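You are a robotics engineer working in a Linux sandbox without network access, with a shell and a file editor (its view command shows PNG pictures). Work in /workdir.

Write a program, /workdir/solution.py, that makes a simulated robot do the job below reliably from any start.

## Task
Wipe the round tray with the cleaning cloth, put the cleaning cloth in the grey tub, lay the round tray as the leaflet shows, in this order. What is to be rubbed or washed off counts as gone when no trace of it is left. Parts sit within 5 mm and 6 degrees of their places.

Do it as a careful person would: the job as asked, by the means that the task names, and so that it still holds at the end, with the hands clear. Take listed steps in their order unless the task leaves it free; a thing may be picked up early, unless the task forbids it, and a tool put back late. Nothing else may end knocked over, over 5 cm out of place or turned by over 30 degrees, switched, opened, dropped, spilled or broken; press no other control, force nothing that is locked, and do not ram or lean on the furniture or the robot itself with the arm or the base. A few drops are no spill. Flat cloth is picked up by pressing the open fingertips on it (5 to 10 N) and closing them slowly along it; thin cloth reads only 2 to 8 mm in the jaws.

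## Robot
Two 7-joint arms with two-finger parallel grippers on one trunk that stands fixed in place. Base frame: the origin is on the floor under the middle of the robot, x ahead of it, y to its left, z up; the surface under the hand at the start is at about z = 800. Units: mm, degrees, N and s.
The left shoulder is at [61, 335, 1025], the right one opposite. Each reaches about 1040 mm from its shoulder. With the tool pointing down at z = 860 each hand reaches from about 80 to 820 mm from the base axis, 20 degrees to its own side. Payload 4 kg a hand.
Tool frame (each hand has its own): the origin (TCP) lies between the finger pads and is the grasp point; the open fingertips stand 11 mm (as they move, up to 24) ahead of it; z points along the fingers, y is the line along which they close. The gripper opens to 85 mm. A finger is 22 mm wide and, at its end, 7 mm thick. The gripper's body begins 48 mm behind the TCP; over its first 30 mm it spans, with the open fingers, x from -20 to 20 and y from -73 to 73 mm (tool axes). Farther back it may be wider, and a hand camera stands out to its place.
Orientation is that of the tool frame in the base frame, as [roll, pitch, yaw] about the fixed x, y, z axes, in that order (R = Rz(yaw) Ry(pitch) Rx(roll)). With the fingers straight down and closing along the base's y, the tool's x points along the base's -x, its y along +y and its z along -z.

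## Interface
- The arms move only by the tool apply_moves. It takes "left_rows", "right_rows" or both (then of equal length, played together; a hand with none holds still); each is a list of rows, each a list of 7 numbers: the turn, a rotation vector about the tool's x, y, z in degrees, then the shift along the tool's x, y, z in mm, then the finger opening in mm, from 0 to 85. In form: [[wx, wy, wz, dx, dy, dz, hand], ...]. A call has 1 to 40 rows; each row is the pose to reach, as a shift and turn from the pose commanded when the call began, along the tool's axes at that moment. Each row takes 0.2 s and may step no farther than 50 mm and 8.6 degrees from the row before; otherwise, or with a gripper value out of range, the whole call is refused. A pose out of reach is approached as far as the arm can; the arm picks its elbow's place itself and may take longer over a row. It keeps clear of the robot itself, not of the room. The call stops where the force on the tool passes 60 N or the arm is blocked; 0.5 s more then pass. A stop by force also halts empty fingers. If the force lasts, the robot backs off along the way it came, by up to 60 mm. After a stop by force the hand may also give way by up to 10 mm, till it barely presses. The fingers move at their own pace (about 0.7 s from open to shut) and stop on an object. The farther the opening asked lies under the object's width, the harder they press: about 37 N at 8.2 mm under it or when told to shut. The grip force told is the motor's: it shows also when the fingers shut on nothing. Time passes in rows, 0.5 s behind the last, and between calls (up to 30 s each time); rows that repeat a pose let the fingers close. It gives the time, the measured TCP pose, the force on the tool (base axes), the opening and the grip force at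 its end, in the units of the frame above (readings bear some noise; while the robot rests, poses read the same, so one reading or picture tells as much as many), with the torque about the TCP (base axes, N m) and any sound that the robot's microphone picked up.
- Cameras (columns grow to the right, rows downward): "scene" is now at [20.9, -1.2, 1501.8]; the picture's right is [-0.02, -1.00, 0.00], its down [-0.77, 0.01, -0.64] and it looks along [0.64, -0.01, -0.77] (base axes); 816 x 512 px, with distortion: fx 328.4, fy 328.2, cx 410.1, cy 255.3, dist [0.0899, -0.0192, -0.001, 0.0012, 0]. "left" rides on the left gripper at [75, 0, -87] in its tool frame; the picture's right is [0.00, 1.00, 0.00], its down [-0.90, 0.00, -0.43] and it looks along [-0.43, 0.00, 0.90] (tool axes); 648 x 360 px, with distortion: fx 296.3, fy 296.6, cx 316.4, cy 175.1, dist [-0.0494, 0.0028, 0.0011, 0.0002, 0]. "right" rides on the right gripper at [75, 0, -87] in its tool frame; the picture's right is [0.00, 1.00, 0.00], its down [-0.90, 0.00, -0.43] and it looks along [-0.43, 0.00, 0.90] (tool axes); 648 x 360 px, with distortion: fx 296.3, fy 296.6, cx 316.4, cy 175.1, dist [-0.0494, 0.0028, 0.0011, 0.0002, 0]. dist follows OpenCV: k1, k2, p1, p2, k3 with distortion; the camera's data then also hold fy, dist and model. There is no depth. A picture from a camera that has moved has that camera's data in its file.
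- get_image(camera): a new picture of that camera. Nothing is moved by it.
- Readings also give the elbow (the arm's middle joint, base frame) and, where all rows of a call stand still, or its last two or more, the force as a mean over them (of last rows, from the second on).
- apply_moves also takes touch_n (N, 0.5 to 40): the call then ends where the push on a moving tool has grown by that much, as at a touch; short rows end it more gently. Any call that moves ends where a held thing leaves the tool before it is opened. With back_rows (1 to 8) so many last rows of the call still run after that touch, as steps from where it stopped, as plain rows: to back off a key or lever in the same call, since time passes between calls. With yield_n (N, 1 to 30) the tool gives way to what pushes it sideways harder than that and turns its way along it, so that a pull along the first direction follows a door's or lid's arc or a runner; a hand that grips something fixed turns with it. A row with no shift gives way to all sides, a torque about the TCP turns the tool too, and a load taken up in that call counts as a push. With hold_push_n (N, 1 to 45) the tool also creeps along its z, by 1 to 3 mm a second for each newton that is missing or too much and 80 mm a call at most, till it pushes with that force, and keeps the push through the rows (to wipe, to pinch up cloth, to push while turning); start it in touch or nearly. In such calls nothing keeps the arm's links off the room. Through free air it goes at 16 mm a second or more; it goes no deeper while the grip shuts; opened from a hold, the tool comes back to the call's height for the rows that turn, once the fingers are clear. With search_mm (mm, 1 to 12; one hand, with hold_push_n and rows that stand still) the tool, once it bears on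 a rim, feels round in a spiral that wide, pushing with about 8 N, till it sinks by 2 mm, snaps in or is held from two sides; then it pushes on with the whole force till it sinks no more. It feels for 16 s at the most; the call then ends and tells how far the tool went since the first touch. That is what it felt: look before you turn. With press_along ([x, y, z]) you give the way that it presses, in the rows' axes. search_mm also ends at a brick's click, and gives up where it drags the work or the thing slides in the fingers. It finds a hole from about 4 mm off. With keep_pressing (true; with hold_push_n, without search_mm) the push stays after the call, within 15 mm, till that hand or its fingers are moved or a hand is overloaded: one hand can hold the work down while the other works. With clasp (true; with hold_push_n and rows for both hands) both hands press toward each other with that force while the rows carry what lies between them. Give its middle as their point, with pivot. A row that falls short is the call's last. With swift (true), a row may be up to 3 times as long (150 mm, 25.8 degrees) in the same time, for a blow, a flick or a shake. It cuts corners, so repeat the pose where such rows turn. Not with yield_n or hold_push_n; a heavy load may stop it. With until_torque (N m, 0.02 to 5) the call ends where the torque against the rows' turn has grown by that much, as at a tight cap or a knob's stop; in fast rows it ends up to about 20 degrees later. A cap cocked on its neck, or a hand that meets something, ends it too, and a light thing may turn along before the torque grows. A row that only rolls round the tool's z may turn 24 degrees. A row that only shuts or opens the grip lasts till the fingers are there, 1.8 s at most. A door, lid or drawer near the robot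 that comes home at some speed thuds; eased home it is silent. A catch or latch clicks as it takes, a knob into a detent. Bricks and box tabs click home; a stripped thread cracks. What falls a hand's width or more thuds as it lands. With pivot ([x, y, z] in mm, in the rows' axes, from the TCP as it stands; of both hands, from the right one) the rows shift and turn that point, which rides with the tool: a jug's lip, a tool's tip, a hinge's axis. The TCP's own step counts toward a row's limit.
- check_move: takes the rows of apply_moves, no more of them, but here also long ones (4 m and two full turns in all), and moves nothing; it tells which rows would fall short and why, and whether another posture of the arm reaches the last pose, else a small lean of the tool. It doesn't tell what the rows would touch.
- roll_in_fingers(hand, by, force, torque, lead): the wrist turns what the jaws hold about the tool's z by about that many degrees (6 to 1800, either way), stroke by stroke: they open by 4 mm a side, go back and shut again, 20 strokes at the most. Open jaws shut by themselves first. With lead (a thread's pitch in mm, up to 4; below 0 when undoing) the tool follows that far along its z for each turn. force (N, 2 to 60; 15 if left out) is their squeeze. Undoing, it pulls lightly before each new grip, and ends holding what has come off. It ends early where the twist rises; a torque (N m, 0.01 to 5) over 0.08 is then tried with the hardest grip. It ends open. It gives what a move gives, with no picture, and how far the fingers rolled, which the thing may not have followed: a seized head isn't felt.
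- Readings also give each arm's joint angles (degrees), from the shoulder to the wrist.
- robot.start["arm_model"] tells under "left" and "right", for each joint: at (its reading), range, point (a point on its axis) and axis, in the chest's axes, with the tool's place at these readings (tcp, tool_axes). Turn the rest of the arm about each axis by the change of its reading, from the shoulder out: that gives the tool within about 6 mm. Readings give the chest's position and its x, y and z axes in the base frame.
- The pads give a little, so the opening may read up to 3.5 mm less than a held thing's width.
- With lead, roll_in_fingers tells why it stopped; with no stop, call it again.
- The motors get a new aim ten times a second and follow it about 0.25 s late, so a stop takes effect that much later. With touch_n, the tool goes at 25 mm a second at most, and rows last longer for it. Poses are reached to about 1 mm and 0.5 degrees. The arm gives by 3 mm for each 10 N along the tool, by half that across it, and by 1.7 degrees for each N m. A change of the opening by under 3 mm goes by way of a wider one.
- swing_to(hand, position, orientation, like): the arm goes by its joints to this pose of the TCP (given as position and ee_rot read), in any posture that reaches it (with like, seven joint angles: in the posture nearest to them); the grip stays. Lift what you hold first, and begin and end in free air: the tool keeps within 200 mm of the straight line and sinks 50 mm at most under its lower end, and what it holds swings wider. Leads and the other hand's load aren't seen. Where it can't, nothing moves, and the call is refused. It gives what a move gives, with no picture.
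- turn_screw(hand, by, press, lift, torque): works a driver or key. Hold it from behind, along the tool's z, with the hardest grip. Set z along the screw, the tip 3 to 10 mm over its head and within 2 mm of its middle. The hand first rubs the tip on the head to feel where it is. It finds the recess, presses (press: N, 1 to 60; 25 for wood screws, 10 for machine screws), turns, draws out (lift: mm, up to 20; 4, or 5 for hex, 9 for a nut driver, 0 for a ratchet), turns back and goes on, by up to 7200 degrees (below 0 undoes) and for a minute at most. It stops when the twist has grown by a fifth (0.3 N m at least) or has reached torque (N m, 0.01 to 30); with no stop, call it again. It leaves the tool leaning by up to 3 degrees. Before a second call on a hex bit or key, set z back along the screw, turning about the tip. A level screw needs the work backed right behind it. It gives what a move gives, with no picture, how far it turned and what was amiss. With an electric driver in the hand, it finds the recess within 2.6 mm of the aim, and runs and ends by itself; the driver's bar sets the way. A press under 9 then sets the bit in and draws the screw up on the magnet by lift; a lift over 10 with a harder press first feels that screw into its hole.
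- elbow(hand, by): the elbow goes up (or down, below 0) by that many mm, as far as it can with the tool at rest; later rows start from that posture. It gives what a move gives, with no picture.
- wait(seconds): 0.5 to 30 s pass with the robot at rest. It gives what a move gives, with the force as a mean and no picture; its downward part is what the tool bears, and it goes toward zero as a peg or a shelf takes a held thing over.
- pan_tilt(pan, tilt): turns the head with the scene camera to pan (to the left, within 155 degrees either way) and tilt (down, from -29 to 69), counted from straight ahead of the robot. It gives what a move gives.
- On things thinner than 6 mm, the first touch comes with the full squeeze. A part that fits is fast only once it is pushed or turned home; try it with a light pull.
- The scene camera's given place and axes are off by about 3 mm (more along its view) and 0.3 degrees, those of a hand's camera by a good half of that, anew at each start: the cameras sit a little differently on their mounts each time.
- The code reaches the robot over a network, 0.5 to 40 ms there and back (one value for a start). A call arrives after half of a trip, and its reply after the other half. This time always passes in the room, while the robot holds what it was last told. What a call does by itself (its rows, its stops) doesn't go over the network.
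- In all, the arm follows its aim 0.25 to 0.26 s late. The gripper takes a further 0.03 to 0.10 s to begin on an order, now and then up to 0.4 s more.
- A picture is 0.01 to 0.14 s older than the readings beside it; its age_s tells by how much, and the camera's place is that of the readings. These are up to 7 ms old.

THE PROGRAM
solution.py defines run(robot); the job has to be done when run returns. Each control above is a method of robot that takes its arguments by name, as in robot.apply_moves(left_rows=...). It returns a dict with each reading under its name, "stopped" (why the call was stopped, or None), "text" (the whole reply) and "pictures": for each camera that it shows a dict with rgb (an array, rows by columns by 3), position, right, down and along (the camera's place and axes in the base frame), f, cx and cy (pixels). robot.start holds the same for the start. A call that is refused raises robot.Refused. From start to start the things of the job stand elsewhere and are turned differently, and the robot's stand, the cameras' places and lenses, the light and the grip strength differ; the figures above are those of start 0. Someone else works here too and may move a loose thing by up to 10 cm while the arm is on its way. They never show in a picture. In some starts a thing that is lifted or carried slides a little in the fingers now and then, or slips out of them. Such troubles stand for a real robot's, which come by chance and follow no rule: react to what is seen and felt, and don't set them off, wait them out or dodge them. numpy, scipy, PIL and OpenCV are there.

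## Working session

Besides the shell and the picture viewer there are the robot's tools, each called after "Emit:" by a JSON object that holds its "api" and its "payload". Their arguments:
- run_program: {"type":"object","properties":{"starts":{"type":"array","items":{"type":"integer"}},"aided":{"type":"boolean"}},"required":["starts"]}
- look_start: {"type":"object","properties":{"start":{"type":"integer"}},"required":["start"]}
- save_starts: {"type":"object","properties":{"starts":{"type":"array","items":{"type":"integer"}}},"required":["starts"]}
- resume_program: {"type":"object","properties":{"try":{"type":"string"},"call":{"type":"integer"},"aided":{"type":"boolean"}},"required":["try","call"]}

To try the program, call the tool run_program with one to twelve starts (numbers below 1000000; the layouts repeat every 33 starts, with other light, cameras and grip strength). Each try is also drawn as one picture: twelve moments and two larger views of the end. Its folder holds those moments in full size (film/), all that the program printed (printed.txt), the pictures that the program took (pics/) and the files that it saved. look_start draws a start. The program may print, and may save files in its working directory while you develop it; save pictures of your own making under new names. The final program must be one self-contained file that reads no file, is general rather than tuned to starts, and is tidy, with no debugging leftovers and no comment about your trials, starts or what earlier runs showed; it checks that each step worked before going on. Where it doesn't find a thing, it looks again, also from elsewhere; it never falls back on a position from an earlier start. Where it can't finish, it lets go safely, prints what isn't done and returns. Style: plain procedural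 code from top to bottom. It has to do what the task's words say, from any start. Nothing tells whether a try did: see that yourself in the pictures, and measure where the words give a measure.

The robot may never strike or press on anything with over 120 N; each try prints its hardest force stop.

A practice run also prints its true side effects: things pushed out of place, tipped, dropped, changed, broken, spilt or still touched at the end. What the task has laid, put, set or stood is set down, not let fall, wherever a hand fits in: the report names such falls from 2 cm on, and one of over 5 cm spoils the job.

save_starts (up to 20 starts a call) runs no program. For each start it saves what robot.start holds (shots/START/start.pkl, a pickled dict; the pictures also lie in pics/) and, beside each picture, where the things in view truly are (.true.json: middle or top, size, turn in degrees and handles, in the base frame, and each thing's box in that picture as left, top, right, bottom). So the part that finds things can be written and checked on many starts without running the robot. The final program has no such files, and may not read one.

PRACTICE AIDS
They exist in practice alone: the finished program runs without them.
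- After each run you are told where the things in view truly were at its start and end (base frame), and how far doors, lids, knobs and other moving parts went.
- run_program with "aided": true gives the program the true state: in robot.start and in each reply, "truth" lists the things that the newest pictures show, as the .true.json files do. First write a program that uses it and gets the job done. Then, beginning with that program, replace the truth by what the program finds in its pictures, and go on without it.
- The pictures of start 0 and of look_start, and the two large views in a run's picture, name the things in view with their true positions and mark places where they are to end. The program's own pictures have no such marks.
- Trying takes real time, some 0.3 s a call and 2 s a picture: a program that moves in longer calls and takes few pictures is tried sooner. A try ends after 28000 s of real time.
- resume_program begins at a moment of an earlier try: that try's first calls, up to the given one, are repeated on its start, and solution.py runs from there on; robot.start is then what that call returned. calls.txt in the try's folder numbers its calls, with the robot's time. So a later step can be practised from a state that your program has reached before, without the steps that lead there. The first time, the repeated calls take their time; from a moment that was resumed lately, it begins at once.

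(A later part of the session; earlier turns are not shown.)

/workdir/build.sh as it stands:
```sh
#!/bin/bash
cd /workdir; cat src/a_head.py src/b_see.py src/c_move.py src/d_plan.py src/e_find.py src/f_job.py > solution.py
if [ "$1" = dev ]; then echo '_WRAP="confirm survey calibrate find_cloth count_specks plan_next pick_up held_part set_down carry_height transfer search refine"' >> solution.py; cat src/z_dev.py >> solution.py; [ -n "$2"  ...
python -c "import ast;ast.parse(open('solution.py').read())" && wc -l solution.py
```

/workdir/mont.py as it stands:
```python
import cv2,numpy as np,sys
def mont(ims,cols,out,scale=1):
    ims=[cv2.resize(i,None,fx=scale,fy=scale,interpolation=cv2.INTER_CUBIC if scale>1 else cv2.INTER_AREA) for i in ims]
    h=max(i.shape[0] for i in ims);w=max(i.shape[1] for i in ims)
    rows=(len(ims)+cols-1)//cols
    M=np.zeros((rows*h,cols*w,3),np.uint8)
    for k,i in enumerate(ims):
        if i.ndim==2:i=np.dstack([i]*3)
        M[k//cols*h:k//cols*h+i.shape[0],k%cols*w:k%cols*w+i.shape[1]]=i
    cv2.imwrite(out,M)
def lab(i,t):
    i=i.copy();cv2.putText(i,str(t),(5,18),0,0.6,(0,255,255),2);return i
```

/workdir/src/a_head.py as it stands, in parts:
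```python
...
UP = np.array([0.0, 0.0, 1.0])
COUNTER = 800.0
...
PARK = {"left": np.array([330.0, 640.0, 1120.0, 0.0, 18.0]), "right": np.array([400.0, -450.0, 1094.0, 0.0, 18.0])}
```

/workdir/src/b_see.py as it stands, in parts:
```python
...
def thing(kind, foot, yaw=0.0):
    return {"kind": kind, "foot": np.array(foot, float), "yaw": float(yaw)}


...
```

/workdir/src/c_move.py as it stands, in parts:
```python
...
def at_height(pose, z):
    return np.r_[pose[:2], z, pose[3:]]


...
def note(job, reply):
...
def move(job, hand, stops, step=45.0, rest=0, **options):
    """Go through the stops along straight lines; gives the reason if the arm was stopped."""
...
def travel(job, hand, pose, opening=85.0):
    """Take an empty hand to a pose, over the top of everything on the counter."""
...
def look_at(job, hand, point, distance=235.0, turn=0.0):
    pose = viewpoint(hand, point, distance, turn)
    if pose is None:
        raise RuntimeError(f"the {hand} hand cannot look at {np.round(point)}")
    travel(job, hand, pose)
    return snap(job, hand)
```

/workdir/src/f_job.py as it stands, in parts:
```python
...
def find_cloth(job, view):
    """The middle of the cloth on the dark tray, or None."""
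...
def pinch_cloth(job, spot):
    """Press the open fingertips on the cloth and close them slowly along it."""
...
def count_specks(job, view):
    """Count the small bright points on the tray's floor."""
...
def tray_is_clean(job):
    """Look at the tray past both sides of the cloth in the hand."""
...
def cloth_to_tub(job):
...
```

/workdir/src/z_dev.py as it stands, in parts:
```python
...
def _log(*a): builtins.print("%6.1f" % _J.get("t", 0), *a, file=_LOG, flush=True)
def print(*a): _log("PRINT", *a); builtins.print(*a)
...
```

```bash
cd /workdir && cat > sh.py <<'E'
import sys,cv2,glob
from mont import *
# usage: sh.py cols run:n,n,n run:n ...   (crop via env)
import os
ims=[]
for a in sys.argv[2:]:
    r,ns=a.split(':')
    for n in ns.split(','):
        f=glob.glob(f'runs/{r}/pics/{int(n):03d}_*.png')[0];im=cv2.imread(f)
        if 'scene' in f: im=im[100:460,130:778] if not os.environ.get('C') else im[100:460,260:660]
        elif os.environ.get('C'):im=im[:,120:520]
        ims.append(lab(im,f'{r[4:]} #{n}'))
mont(ims,int(sys.argv[1]),'v/m.png',float(os.environ.get('S',1)))
E
grep -B4 "held_part" runs/011_start0/log.txt | grep pic | awk '{print $2}' | tr -d '#' | tr '\n' ','; sed -n 162,182p runs/011_start0/log.txt | cut -c1-170 | grep '#'; ls runs/011_start0/pics | grep png | tr '\n' ' '
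```

```text
73,78,95,98,117,122,143,146,165,169,186,189,208,213,233,238, 164.0   #88 r n1 [561.1 109.7 845.5] w 22.5 f [-0.2  0.1  0.3] q [-123  -70 -113   44  -60   89  -30]  
 164.8   #89 r n1 touch_n=6 [561.1 107.9 843.7] w 22.5 f [-0.1  0.2  0.1] q [-123  -70 -113   45  -60   89  -30]  
 165.5   #90 r n1 touch_n=6 [560.9 108.8 844.5] w 22.5 f [-0.3 -0.2  0.7] q [-123  -70 -113   44  -60   89  -30]  
 166.6   #91 r n1 touch_n=4 [561.3 108.6 829.7] w 22.5 f [-0.6 -0.5  0.4] q [-122  -71 -114   46  -60   88  -29]  
 168.1   #92 r n3 [561.3 108.6 830.1] w 4.2 f [-0.4 -0.2 -0.9] q [-122  -71 -114   46  -60   88  -29]  
 169.3   #93 r n2 [560.9 108.  844.9] w 4.2 f [-0.6 -1.4 -0.5] q [-123  -70 -113   44  -60   90  -30]  
 173.4   #94 r n18 [ 688.4 -117.6  851.4] w 4.2 f [ 0.5 -2.6  3.6] q [-145  -68 -116   46  -57   88    5]  
 173.4   #95 pic right
 178.1   #96 r n2 touch_n=6 [ 693.  -204.3  846.2] w 3.7 f [0.4 0.8 3.2] q [-150  -67 -114   52  -57   86   12]  
 179.1   #97 r n7 touch_n=3 [ 692.9 -203.9  846.2] w 3.7 f [-0.6  1.   1.2] q [-150  -67 -114   52  -57   86   12] stopped in row 2 (right hand): the force on the tool ch
 179.1   #98 pic right
 180.8   #99 r n3 [ 693.1 -204.2  846.4] w 9.9 f [-0.5 -0.3  0.2] q [-150  -67 -115   53  -57   86   13]  
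 181.9   #100 r n3 [ 693.7 -203.4  886.2] w 9.9 f [ 0.1  0.1 -0.1] q [-150  -65 -113   49  -56   90   11]  
000_left.png 000_right.png 000_scene.png 007_scene.png 009_right.png 013_scene.png 015_left.png 017_right.png 020_right.png 022_right.png 025_right.png 027_scene.png 029_right.png 054_right.png 057_right.png 059_right.png 061_right.png 064_right.png 071_right.png 073_right.png 076_right.png 078_right.png 091_right.png 096_right.png 102_right.png 104_right.png 106_right.png 116_right.png 119_right.png 125_right.png 127_right.png 130_right.png 141_right.png 146_right.png 151_right.png 154_right.png 156_right.png 169_right.png 172_right.png 177_right.png 180_right.png 182_right.png 193_right.png 197_right.png 201_right.png 203_right.png 205_right.png 215_right.png 218_right.png 224_right.png 226_right.png 228_right.png 239_right.png 244_right.png 248_right.png 251_right.png 253_right.png 265_right.png 271_right.png 275_right.png 277_right.png 
```

```bash
cd /workdir && cat > sh.py <<'E'
import sys,cv2,glob,os,re
from mont import *
def picmap(r):
    ns=[int(m) for m in re.findall(r'#(\d+) pic',open(f'runs/{r}/log.txt').read())]
    F=sorted(glob.glob(f'runs/{r}/pics/*.png'));return dict(zip(ns,F[len(F)-len(ns):]))
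if __name__=='__main__':
  ims=[]
  for a in sys.argv[2:]:
    r,ns=a.split(':');r=r.replace('_','_start');M=picmap(r)
    for n in ns.split(','):
        f=M[int(n)] if n[0]!='-' else list(M.values())[int(n)];im=cv2.imread(f)
        if 'scene' in f: im=im[100:460,130:778] if not os.environ.get('C') else im[100:460,260:660]
        elif os.environ.get('C'):im=im[:,120:520]
        ims.append(lab(im,f'{r[9:]} #{n}'))
  mont(ims,int(sys.argv[1]),'v/m.png',float(os.environ.get('S',1)))
E
C=1 python sh.py 4 011_0:73,78,95,117,122,165,169,186,208,213,233,-1 011_24:-1 011_2:-1 011_17:-1; for s in 2 24 17; do grep "held_part" runs/011_start$s/log.txt | sed 's/held_part.*->\(\[[^]]*\]\).*=>/\1/' | awk 'NR%2==0' | cut -c8-200; done
```

```text
[ 631.8 -209.   805. ] <jar [ 633.4 -208.6  804.7] y-35.6 s0.85 lean[ 0.4 -1.1]>
[ 631.8 -114.   805. ] <dish [ 632.  -113.2  805.2] y-89.6 s0.87 lean[-0.1 -0.2]>
[ 731.8 -108.   805. ] <coaster [ 733.  -108.3  808. ] y-12.3 s0.76 lean[ 1.4 -1.9]>
[ 731.8 -200.   805. ] <coaster [ 731.6 -199.9  805.8] y11.8 s0.80 lean[-0.2  0.4]>
[ 631.9 -210.1  861. ] <lid [ 631.  -210.9  859.4] y-36.0 s0.74 lean[-1.2 -1.6]>
[335.6  92.9 804. ] <soap [334.1  93.4 801.3] y-270.0 s0.35 lean[1.6 0.5]>
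[ 631.9 -115.1  809. ] <soap [ 631.8 -118.4  809.9] y-91.1 s0.56 lean[-2.1  0.9]>
[ 730.7 -107.5  809. ] <beaker [ 732.7 -106.4  812. ] y-23.9 s0.83 lean[-1.1 -2.2]>
[ 730.7 -199.5  809. ] <beaker [ 730.5 -199.9  810.9] y-23.9 s0.65 lean[-0.  -0.7]>
[ 642.5 -300.9  805. ] <jar [ 641.9 -301.4  804.5] y-60.3 s0.82 lean[ 0.1 -0.6]>
[ 642.5 -205.9  805. ] <dish [ 642.3 -206.6  805. ] y-90.0 s0.90 lean[0.5 0. ]>
[ 742.5 -199.9  805. ] <coaster [ 741.3 -200.4  805.2] y-108.3 s0.78 lean[ 3.  -0.6]>
[ 742.5 -291.9  805. ] <coaster [ 742.  -292.3  806.2] y-35.8 s0.81 lean[ 0.5 -1.5]>
[ 642.4 -302.6  861. ] <lid [ 638.8 -301.7  865.1] y-35.8 s0.65 lean[-0.7 -1.1]>
[ 642.4 -207.6  809. ] <soap [ 642.9 -208.1  808.9] y-89.3 s0.55 lean[-1.5  0.4]>
[ 741.8 -199.4  809. ] <beaker [ 742.6 -197.9  810.8] y-23.9 s0.67 lean[ 0.3 -2. ]>
[ 741.8 -291.4  809. ] <beaker [ 741.9 -291.7  811. ] y-35.9 s0.65 lean[-0.5 -2.1]>
[735.1  -6.9 805. ] <coaster [735.4  -8.  806.4] y-0.0 s0.81 lean[ 0.5 -0.2]>
[384.5 167.6 804. ] <jar [383.2 169.1 803.1] y-48.0 s0.64 lean[ 0.1 -0.5]>
[ 635.1 -107.9  805. ] <jar [ 634.9 -107.5  804.8] y-72.1 s0.80 lean[-0.1 -0.5]>
[384.6 167.8 804. ] <coaster [385.5 168.1 805.4] y155.9 s0.63 lean[-0.4 -4.3]>
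[735.1 -98.9 805. ] <coaster [735.5 -97.2 806.6] y-72.1 s0.84 lean[ 1.1 -0.4]>
[344.7 135.7 804. ] <dish [343.6 136.1 804.1] y-179.9 s0.77 lean[-0.5 -0.1]>
[635.1 -12.9 805. ] <dish [635.7 -13.2 805.5] y-89.8 s0.87 lean[-0.1 -0.1]>
[ 635.  -107.5  861. ] <lid [ 636.1 -109.4  859.8] y-35.9 s0.65 lean[-0.8  5.1]>
[336.8  88.7 804. ] <soap [336.9  87.7 802.4] y-90.1 s0.35 lean[2.  0.4]>
[635.  -12.5 809. ] <soap [636.3 -13.6 810.2] y-90.8 s0.52 lean[-2.3  0.7]>
[734.8  -6.3 809. ] <beaker [734.9  -8.2 811.4] y-36.1 s0.78 lean[-1.4 -1.8]>
[734.8 -98.3 809. ] <beaker [735.4 -97.6 810.9] y-24.2 s0.73 lean[-1.3 -0.5]>
```

View /workdir/v/m.png

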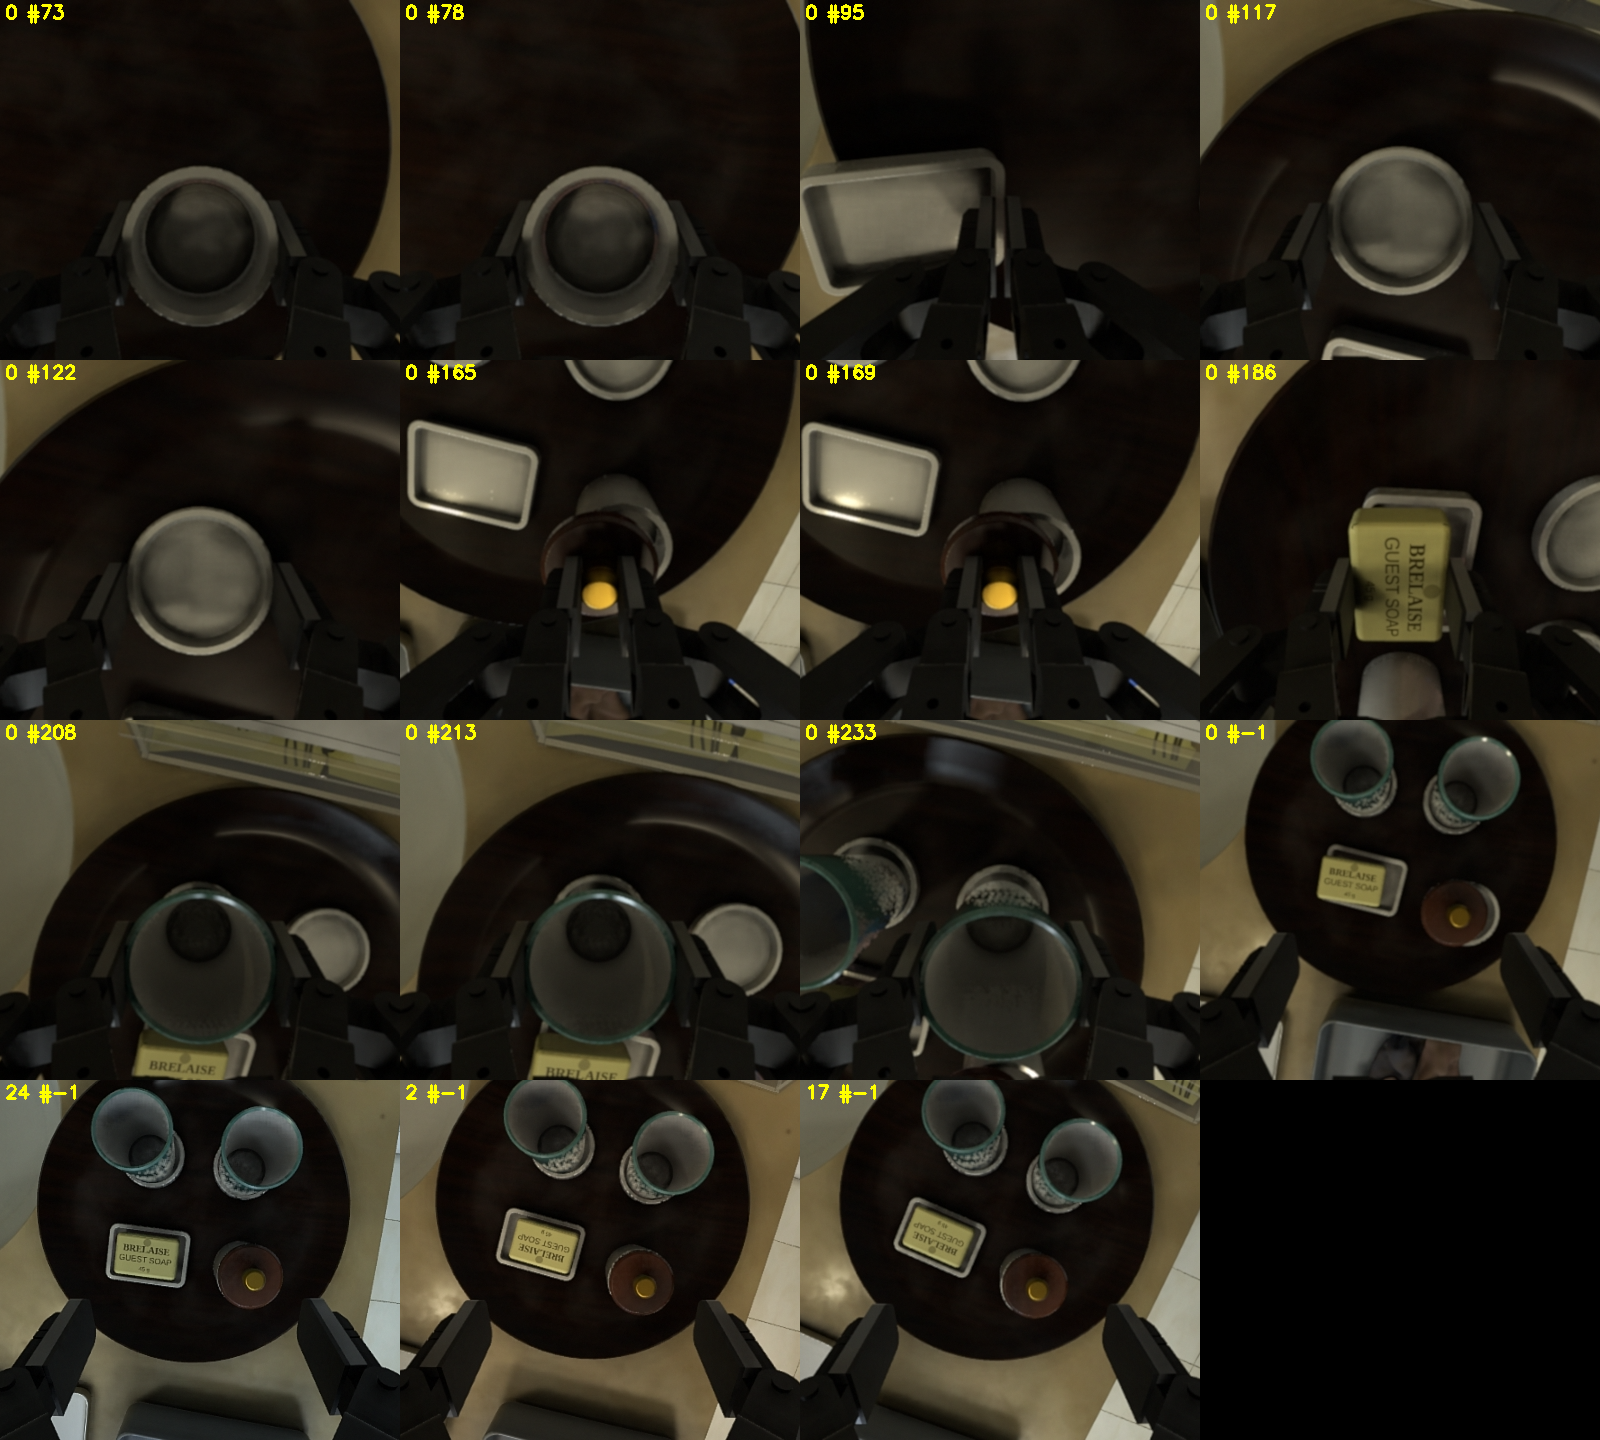

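```bash
cd /workdir && ls runs/011_start2/film; python -c "
import cv2;i=cv2.imread('runs/011_start2/film.png');print(i.shape)"
```

```text
00_0s.png
01_20s.png
02_42s.png
03_65s.png
04_94s.png
05_123s.png
06_146s.png
07_185s.png
08_242s.png
09_300s.png
10_355s.png
11_418s.png
(1000, 1280, 3)
```

View /workdir/runs/011_start2/film.png

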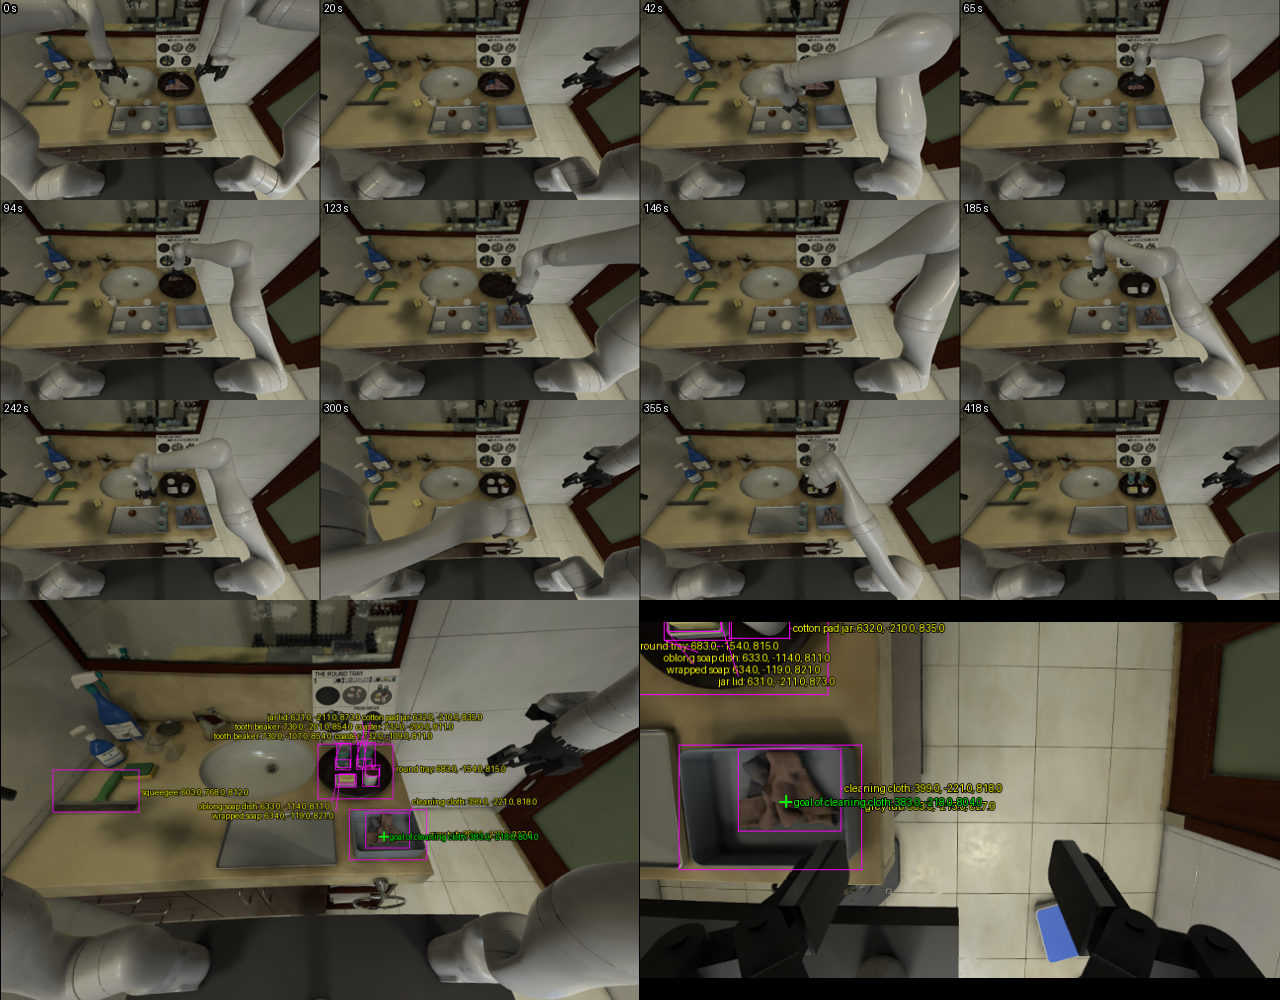

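```bash
cd /workdir
cat > x1.py <<'E'
def _run(robot):
    job = {"robot": robot, "scene shift": np.zeros(3), "parts": [], "laid": [], "goals": [], "ruled out": []}
    for hand, heading in (("left", -180), ("right", 180)):
        job[hand] = {"pose": np.array([0.0, 0, 0, heading, 0]), "opening": 85.0, "camera shift": np.zeros(3)}
    note(job, robot.start)
    T={t['name']:t for t in robot.start['truth']}
    job['tub']=thing('tub',[*T['grey tub']['centre'][:2],800],T['grey tub']['yaw'])
    job['tray']=thing('tray',[*T['round tray']['centre'][:2],800])
    travel(job, "left", PARK["left"])
    view=look_at(job,'right',job['tray']['foot'],310)
    _log('SP0',count_specks(job,view))
    def tr(tag):
        t=[t for t in robot.get_image(camera='scene')['truth'] if t['name']=='round tray']
        _log('TR',tag,[(np.array(x['centre'][:2])-job['tray']['foot'][:2],x['yaw']) for x in t])
    pinch_cloth(job,find_cloth(job,view));tr('pinch')
    k=round(T['grey tub']['centre'][0])
    force,rings={383:(8,(25,-55,80,-98)),365:(5,(25,-55,80,-98)),397:(4,(25,-55,80,-92)),495:(5,(25,-55,80,-104))}[k]
    arm, middle = job["right"], job["tray"]["foot"][:2] - [3, 0]
    move(job, "right", [np.r_[middle + [rings[0], 0], COUNTER + 62, 0, 20]], step=25)
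    move(job, "right", [at_height(arm["pose"], COUNTER + 26)], touch_n=3)
    for r in rings:
        radius=abs(r)
        angles = np.linspace(0, 2 * np.pi, max(9, int(radius * 0.27)) + 1)*np.sign(r)
        stops = [np.r_[middle + radius * np.array([np.cos(a), np.sin(a)]), arm["at"][2], 0, 20] for a in angles]
        move(job, "right", stops, step=28, hold_push_n=force, press_along=(-UP @ arm["axes"]).tolist());tr(r)
    tray_is_clean(job);cloth_to_tub(job)
    for d in ((0,0,300),(65,50,170),(65,-50,170),(-65,-50,170),(-65,50,170)):
        count_specks(job,look_at(job,'right',job['tray']['foot']+[d[0],d[1],0],d[2]))
E
./build.sh dev x1.py
```

```text
904 solution.py
```

Emit:
{"api": "run_program", "payload": {"starts": [0,2,24,17], "aided": true}}

```text
start 0: the program ran to its end; ended at 74 s after 46 calls; force stops 0; side effects: none; picture: runs/012_start0/film.png
truly, at the start (base frame, mm): cleaning cloth middle [736.0, -196.0, 818.0]; round tray middle [742.0, -195.0, 815.0], turned -90.0 degrees; cloth tub top [495.0, -261.0, 804.0], turned -89.0 degrees; coaster middle [389.0, 30.0, 810.0], turned -90.0 degrees; tooth beaker middle [481.0, 30.0, 848.0], turned -90.0 degrees; coaster middle [389.0, -60.0, 810.0], turned -90.0 degrees; tooth beaker middle [481.0, -60.0, 848.0], turned -90.0 degrees; oblong soap dish middle [571.0, 145.0, 806.0], turned 77.0 degrees; wrapped soap middle [389.0, 113.0, 815.0], turned -90.0 degrees; cotton pad jar middle [571.0, 325.0, 830.0], turned -92.0 degrees; jar lid middle [481.0, 154.0, 819.0], turned 119.0 degrees; steel service tray middle [435.0, 75.0, 807.0], turned -90.0 degrees; grey tub middle [495.0, -261.0, 827.0], turned -89.0 degrees
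truly, at the end (base frame, mm): cleaning cloth middle [514.0, -261.0, 818.0]; round tray middle [742.0, -195.0, 815.0], turned -90.0 degrees; cloth tub top [495.0, -261.0, 804.0], turned -89.0 degrees; coaster middle [389.0, 30.0, 810.0], turned -90.0 degrees; tooth beaker middle [481.0, 30.0, 848.0], turned -90.0 degrees; coaster middle [389.0, -60.0, 810.0], turned -90.0 degrees; tooth beaker middle [481.0, -60.0, 848.0], turned -90.0 degrees; oblong soap dish middle [571.0, 145.0, 806.0], turned 77.0 degrees; wrapped soap middle [389.0, 113.0, 815.0], turned -90.0 degrees; cotton pad jar middle [571.0, 325.0, 830.0], turned -92.0 degrees; jar lid middle [481.0, 154.0, 819.0], turned 119.0 degrees; grey tub middle [495.0, -261.0, 827.0], turned -89.0 degrees; steel service tray middle [435.0, 75.0, 807.0], turned -90.0 degrees; shower cap sachet middle [956.0, -144.0, 807.0]; leaflet middle [983.0, -229.0, 967.0], turned -90.0 degrees; amenity box lid middle [989.0, -229.0, 859.0], turned to -0.0 degrees (shut 0.0, open 100.0)
truly, parts that move: amenity box lid turns from 0 (shut) to 100 (open) degrees: -0 at the start, -0 to -0 on the way, -0 at the end; towel ring turns from 0 (shut) to 100 (open) degrees: 0 at the start, 0 to 0 on the way, 0 at the end

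start 2: the program ran to its end; ended at 72 s after 46 calls; force stops 0; side effects: none; picture: runs/012_start2/film.png
truly, at the start (base frame, mm): cleaning cloth middle [686.0, -146.0, 818.0]; round tray middle [692.0, -145.0, 815.0], turned -90.0 degrees; cloth tub top [383.0, -218.0, 804.0], turned -89.0 degrees; coaster middle [339.0, 80.0, 810.0], turned -90.0 degrees; tooth beaker middle [320.0, -15.0, 848.0], turned -177.0 degrees; coaster middle [523.0, 84.0, 806.0], turned 164.0 degrees; tooth beaker middle [433.0, -33.0, 848.0], turned -27.0 degrees; oblong soap dish middle [339.0, 255.0, 810.0], turned -90.0 degrees; wrapped soap middle [520.0, 436.0, 811.0], turned -146.0 degrees; cotton pad jar middle [519.0, 326.0, 830.0], turned 99.0 degrees; jar lid middle [427.0, 181.0, 819.0], turned 11.0 degrees; grey tub middle [383.0, -218.0, 827.0], turned -89.0 degrees; steel service tray middle [385.0, 125.0, 807.0], turned -90.0 degrees
truly, at the end (base frame, mm): cleaning cloth middle [399.0, -220.0, 818.0]; round tray middle [692.0, -145.0, 815.0], turned -90.0 degrees; cloth tub top [383.0, -218.0, 804.0], turned -89.0 degrees; coaster middle [339.0, 80.0, 810.0], turned -90.0 degrees; tooth beaker middle [320.0, -15.0, 848.0], turned -177.0 degrees; coaster middle [523.0, 84.0, 806.0], turned 164.0 degrees; tooth beaker middle [433.0, -33.0, 848.0], turned -27.0 degrees; oblong soap dish middle [339.0, 255.0, 810.0], turned -90.0 degrees; wrapped soap middle [520.0, 436.0, 811.0], turned -146.0 degrees; cotton pad jar middle [519.0, 326.0, 830.0], turned 99.0 degrees; jar lid middle [427.0, 181.0, 819.0], turned 11.0 degrees; grey tub middle [383.0, -218.0, 827.0], turned -89.0 degrees; steel service tray middle [385.0, 125.0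, 807.0], turned -90.0 degrees; leaflet middle [932.0, -160.0, 967.0], turned -90.0 degrees; shower cap sachet middle [906.0, -94.0, 808.0]; amenity box lid middle [938.0, -160.0, 859.0], turned to -0.0 degrees (shut 0.0, open 100.0)
truly, parts that move: amenity box lid turns from 0 (shut) to 100 (open) degrees: -0 at the start, -0 to -0 on the way, -0 at the end; towel ring turns from 0 (shut) to 100 (open) degrees: 0 at the start, 0 to 0 on the way, 0 at the end

start 24: the program ran to its end; ended at 68 s after 47 calls; force stops 0; side effects: none; picture: runs/012_start24/film.png
truly, at the start (base frame, mm): cleaning cloth middle [686.0, -246.0, 818.0]; round tray middle [692.0, -245.0, 815.0], turned -90.0 degrees; cloth tub top [397.0, -301.0, 804.0], turned -94.0 degrees; coaster middle [339.0, -20.0, 810.0], turned -90.0 degrees; tooth beaker middle [455.0, -124.0, 848.0], turned 39.0 degrees; coaster middle [339.0, -110.0, 810.0], turned -90.0 degrees; tooth beaker middle [515.0, 72.0, 844.0], turned 149.0 degrees; oblong soap dish middle [339.0, 155.0, 810.0], turned -90.0 degrees; wrapped soap middle [339.0, 63.0, 815.0], turned -90.0 degrees; cotton pad jar middle [366.0, 296.0, 830.0], turned -16.0 degrees; jar lid middle [530.0, -30.0, 815.0], turned -175.0 degrees; grey tub middle [397.0, -301.0, 827.0], turned -94.0 degrees; steel service tray middle [385.0, 25.0, 807.0], turned -90.0 degrees
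truly, at the end (base frame, mm): cleaning cloth middle [447.0, -287.0, 826.0]; round tray middle [692.0, -245.0, 815.0], turned -90.0 degrees; cloth tub top [397.0, -301.0, 804.0], turned -94.0 degrees; coaster middle [339.0, -20.0, 810.0], turned -90.0 degrees; tooth beaker middle [455.0, -124.0, 848.0], turned 39.0 degrees; coaster middle [339.0, -110.0, 810.0], turned -90.0 degrees; tooth beaker middle [515.0, 72.0, 844.0], turned 149.0 degrees; oblong soap dish middle [339.0, 155.0, 810.0], turned -90.0 degrees; wrapped soap middle [339.0, 63.0, 815.0], turned -90.0 degrees; cotton pad jar middle [366.0, 296.0, 830.0], turned -16.0 degrees; jar lid middle [530.0, -30.0, 815.0], turned -175.0 degrees; grey tub middle [397.0, -301.0, 827.0], turned -94.0 degrees; steel service tray middle [385.0, 25.0, 807.0], turned -90.0 degrees; leaflet middle [932.0, -260.0, 967.0], turned -90.0 degrees; shower cap sachet middle [906.0, -194.0, 808.0]; amenity box lid middle [938.0, -260.0, 859.0], turned to -0.0 degrees (shut 0.0, open 100.0)
truly, parts that move: amenity box lid turns from 0 (shut) to 100 (open) degrees: -0 at the start, -0 to -0 on the way, -0 at the end; towel ring turns from 0 (shut) to 100 (open) degrees: 0 at the start, 0 to 0 on the way, 0 at the end

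start 17: the program ran to its end; ended at 77 s after 46 calls; force stops 0; side effects: none; picture: runs/012_start17/film.png
truly, at the start (base frame, mm): cleaning cloth middle [686.0, -46.0, 818.0]; round tray middle [692.0, -45.0, 815.0], turned -90.0 degrees; cloth tub top [365.0, -91.0, 804.0], turned -87.0 degrees; coaster middle [339.0, 180.0, 810.0], turned -90.0 degrees; tooth beaker middle [347.0, 267.0, 848.0], turned 105.0 degrees; coaster middle [329.0, 80.0, 810.0], turned 16.0 degrees; tooth beaker middle [452.0, 95.0, 848.0], turned 41.0 degrees; oblong soap dish middle [339.0, 355.0, 810.0], turned -90.0 degrees; wrapped soap middle [522.0, 247.0, 811.0], turned 152.0 degrees; cotton pad jar middle [377.0, 509.0, 830.0], turned -44.0 degrees; jar lid middle [435.0, 307.0, 819.0], turned -115.0 degrees; grey tub middle [365.0, -91.0, 827.0], turned -87.0 degrees; steel service tray middle [385.0, 225.0, 807.0], turned -90.0 degrees
truly, at the end (base frame, mm): cleaning cloth middle [365.0, -92.0, 818.0]; round tray middle [692.0, -45.0, 815.0], turned -90.0 degrees; cloth tub top [365.0, -91.0, 804.0], turned -87.0 degrees; coaster middle [339.0, 180.0, 810.0], turned -90.0 degrees; tooth beaker middle [347.0, 267.0, 848.0], turned 105.0 degrees; coaster middle [329.0, 80.0, 810.0], turned 16.0 degrees; tooth beaker middle [452.0, 95.0, 848.0], turned 41.0 degrees; oblong soap dish middle [339.0, 355.0, 810.0], turned -90.0 degrees; wrapped soap middle [522.0, 247.0, 811.0], turned 152.0 degrees; cotton pad jar middle [377.0, 509.0, 830.0], turned -44.0 degrees; jar lid middle [435.0, 307.0, 819.0], turned -115.0 degrees; grey tub middle [365.0, -91.0, 827.0], turned -87.0 degrees; steel service tray middle [385.0, 225.0, 807.0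], turned -90.0 degrees; leaflet middle [932.0, -60.0, 967.0], turned -90.0 degrees; shower cap sachet middle [906.0, 6.0, 808.0]; amenity box lid middle [938.0, -60.0, 859.0], turned to -0.0 degrees (shut 0.0, open 100.0)
truly, parts that move: amenity box lid turns from 0 (shut) to 100 (open) degrees: -0 at the start, -0 to -0 on the way, -0 at the end; towel ring turns from 0 (shut) to 100 (open) degrees: 0 at the start, 0 to 0 on the way, 0 at the end
```

```bash
cd /workdir && for s in 0 2 24 17; do echo == $s; grep "TR\|SP0\|specks\|Error" runs/012_start$s/log.txt | cut -c8-100 | sed 's/count_specks . =>//; s/array//' | tr '\n' ' '; echo; done; python sh.py 4 012_0:-5,-4,-2,-6 012_2:-5,-4,-2,-6 012_24:-5,-4,-2,-6 012_17:-5,-4,-2,-6; python -c "
import cv2,numpy as np
i=cv2.imread('v/m.png');i=(255*(i/255.)**.6).astype(np.uint8);cv2.imwrite('v/m.png',np.hstack([i[:,k*648+100:k*648+560] for k in range(4)]))"
```

```text
== 0
 258 SP0 258 TR pinch [(([0., 0.]), -90.0)] TR 25 [(([0., 0.]), -90.0)] TR -55 [(([0., 0.]), -90.0)] TR 80 [(([0., 0.]), -90.0)] TR -104 [(([0., 0.]), -90.0)]  0  0  0  0  0  0  0  0  0 
== 2
 394 SP0 394 TR pinch [(([0., 0.]), -90.0)] TR 25 [(([0., 0.]), -90.0)] TR -55 [(([0., 0.]), -90.0)] TR 80 [(([0., 0.]), -90.0)] TR -98 [(([0., 0.]), -90.0)]  0  0  0  1  0  0  1  0  0 
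== 24
 463 SP0 463 TR pinch [(([0., 0.]), -90.0)] TR 25 [(([0., 0.]), -90.0)] TR -55 [(([0., 0.]), -90.0)] TR 80 [(([0., 0.]), -90.0)] TR -92 [(([0., 0.]), -90.0)]  0  2  0  0  0  0  1  0  0 
== 17
 360 SP0 360 TR pinch [(([0., 0.]), -90.0)] TR 25 [(([0., 0.]), -90.0)] TR -55 [(([0., 0.]), -90.0)] TR 80 [(([0., 0.]), -90.0)] TR -98 [(([0., 0.]), -90.0)]  0  1  0  0  0  0  0  0  0 
```

View /workdir/v/m.png

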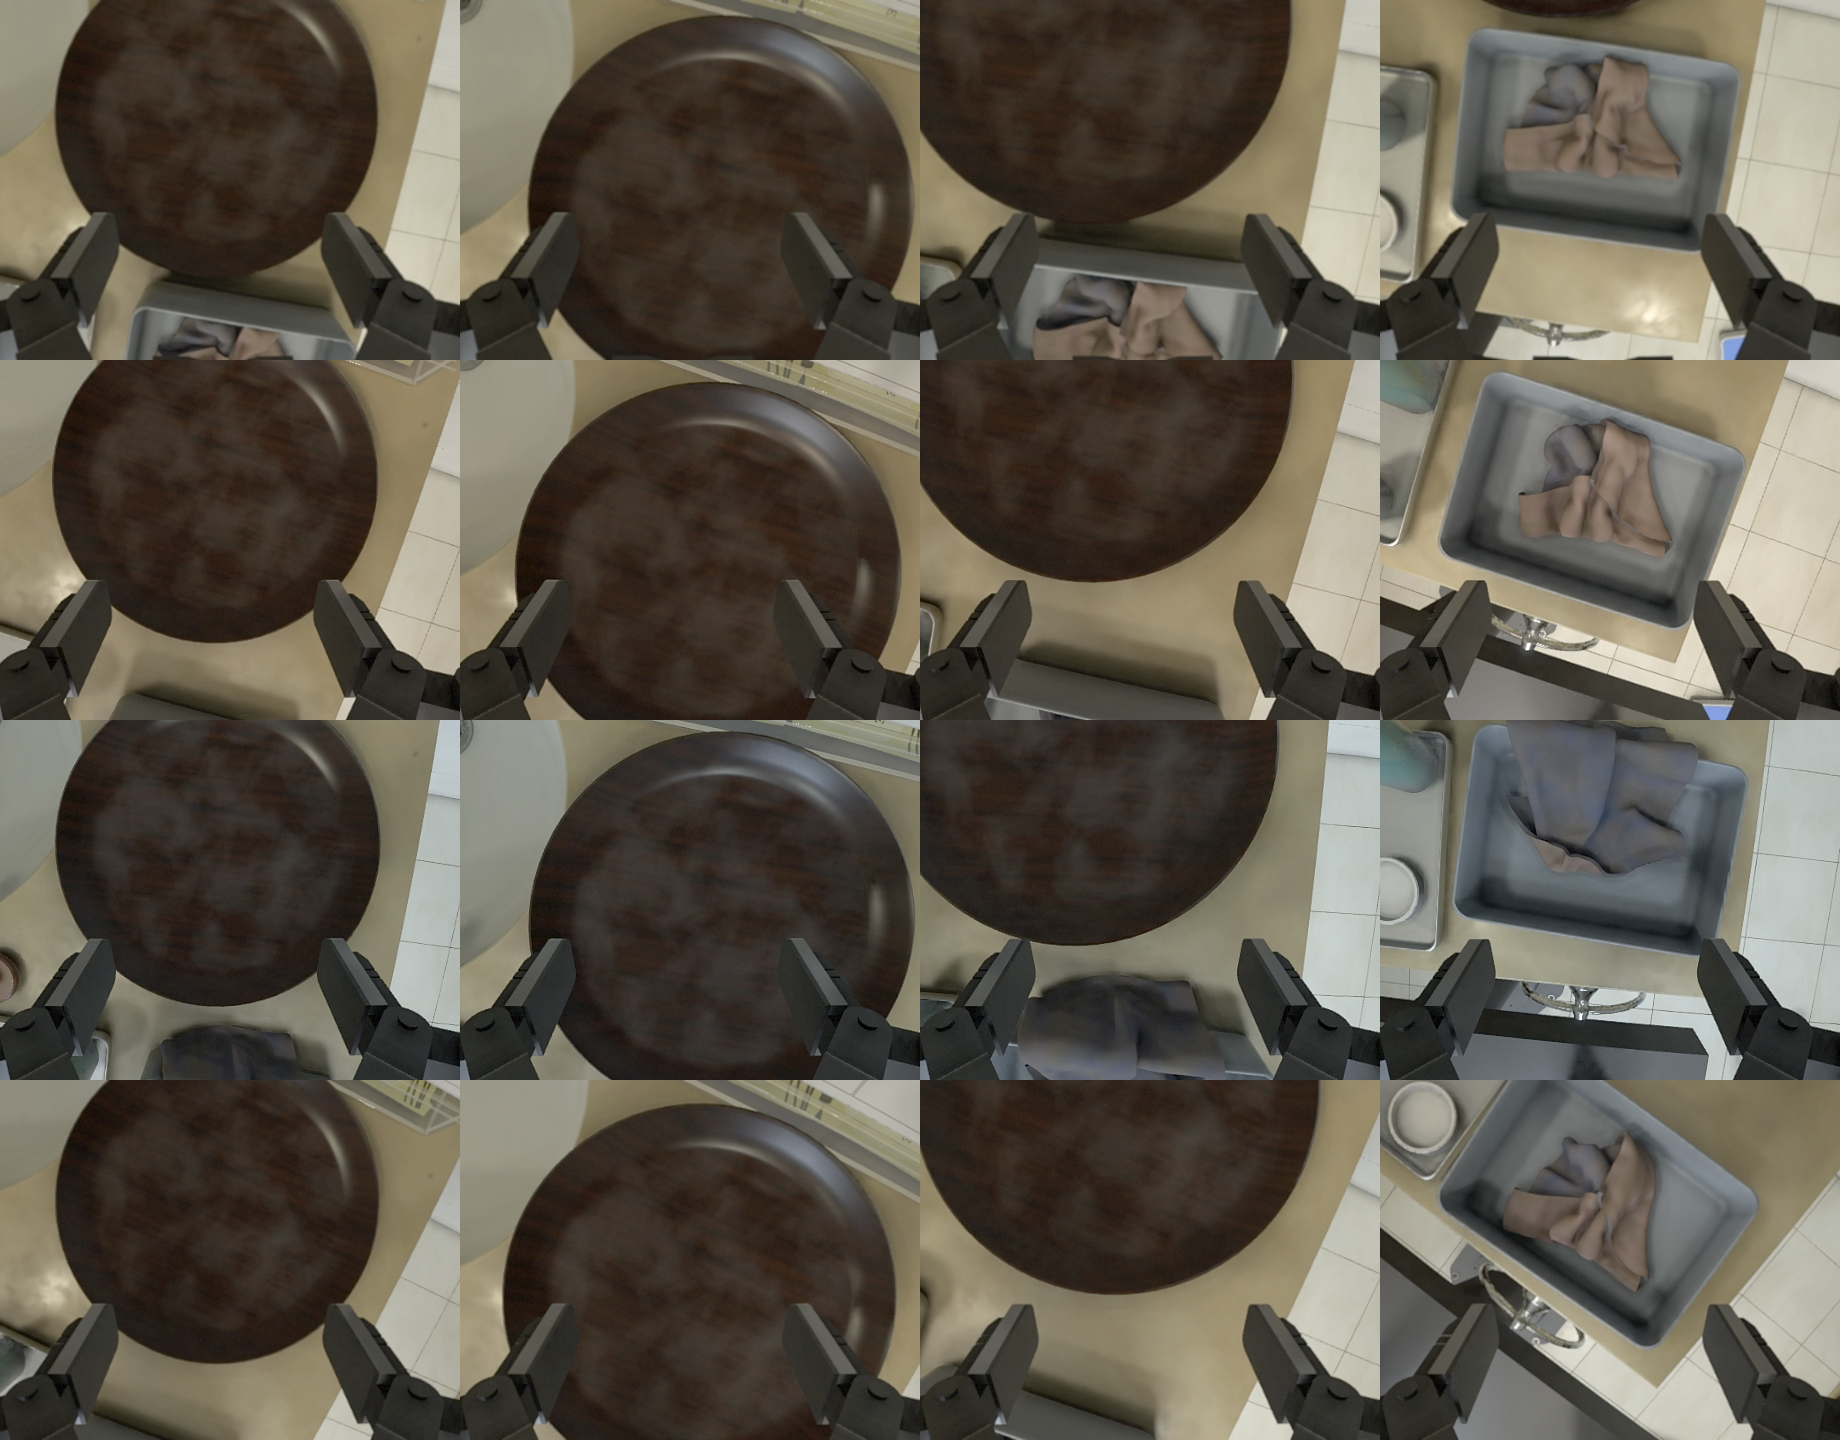

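```bash
cd /workdir && grep "#" runs/012_start24/log.txt | sed 's/ q \[[^]]*\]//' | cut -c1-200 | sed -n 5,40p; C=1 python sh.py 5 012_24:-15,-14,-13,-12,-11,-10,-9,-8,-7,-6
```

```text
  12.7   #5 pic right
  14.4   #6 r n5 [ 681.2 -244.6  859.3] w 85.3 f [ 1.   0.4 -0.3]  
  16.9   #7 r n2 touch_n=4 [ 683.1 -245.6  822.9] w 85.3 f [-0.7  0.9  3. ] stopped in row 2 (right hand): the force on the tool changed by as much as was asked; the commanded pose now lies on the row
  18.2   #8 r n22 hold_push_n=8 [ 684.8 -245.8  825.9] w 76.4 f [ 0.3 -0.6  2.5] stopped in row 2 (right hand): the held thing left the tool; the commanded pose is now the measured one 
  19.6   #9 r n4 [ 685.3 -246.6  854.1] w 23.1 f [-0.3  0.2  0.3]  
  19.6   #10 pic scene
  20.6   #11 r n2 [ 713.5 -243.4  862.3] w 2.5 f [0.4 0.6 0.5]  
  22.5   #12 r n1 touch_n=3 [ 713.9 -244.4  838. ] w 2.5 f [ 0.7 -0.6  2.2] stopped in row 1 (right hand): the force on the tool changed by as much as was asked; the commanded pose now lies on the row
  25.0   #13 r n10 hold_push_n=4 [ 712.6 -247.   836.8] w 2.5 f [-0.6 -1.9  4.2]  
  25.0   #14 pic scene
  28.8   #15 r n16 hold_push_n=4 [ 744.6 -242.   837. ] w 2.5 f [-0.8  1.1  3.7]  
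  28.8   #16 pic scene
  33.8   #17 r n22 hold_push_n=4 [ 768.6 -247.1  836.8] w 2.5 f [-0.7  0.4  4.4]  
  33.8   #18 pic scene
  37.0   #19 r n13 hold_push_n=4 [ 597.7 -245.4  837. ] w 2.5 f [ 0.4 -1.   3.6]  
  39.9   #20 r n12 hold_push_n=4 [ 780.9 -242.3  836.9] w 2.5 f [0.7 0.3 4.5]  
  39.9   #21 pic scene
  42.1   #22 r n8 [ 651.5 -143.1  921.4] w 2.5 f [ 0.4 -0.4 -0.2]  
  42.1   #23 pic right
  44.5   #24 r n8 [ 644.6 -349.2  924.2] w 2.5 f [-0.6 -1.   0. ]  
  44.5   #25 pic right
  46.1   #26 r n5 [ 576.6 -349.6  924.3] w 2.5 f [ 0.9 -0.5 -0.1]  
  46.1   #27 pic right
  48.4   #28 r n8 [ 568.  -135.6  924.8] w 2.5 f [ 0.  -0.8 -0.3]  
  48.4   #29 pic right
  51.0   #30 r n10 [ 398.4 -305.2  973.2] w 2.5 f [ 0.3 -0.2 -0.5]  
  51.0   #31 pic right
  53.2   #32 r n6 [ 397.7 -299.   855. ] w 2.5 f [ 0.1 -0.4 -0.2]  
  55.0   #33 r n1 touch_n=3 [ 399.3 -300.8  835.5] w 2.5 f [0.8 0.7 1.5] stopped in row 1 (right hand): the force on the tool changed by as much as was asked; the commanded pose now lies on the row's 
  57.1   #34 r n4 [ 399.3 -300.9  835.5] w 60.4 f [1.1 0.1 0. ]  
  58.7   #35 r n5 [ 396.7 -302.4  941. ] w 60.4 f [1.5 0.9 0. ]  
  60.0   #36 r n4 [ 339.2 -305.6  972.3] w 85.2 f [ 0.2 -1.  -0.4]  
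  60.0   #37 pic right
  62.2   #38 r n8 [ 636.7 -251.1  992. ] w 85.2 f [0.4 0.  0.3]  
  62.2   #39 pic right
  63.7   #40 r n4 [ 695.3 -206.5  940.8] w 85.2 f [ 0.1  0.8 -1.5]  
```

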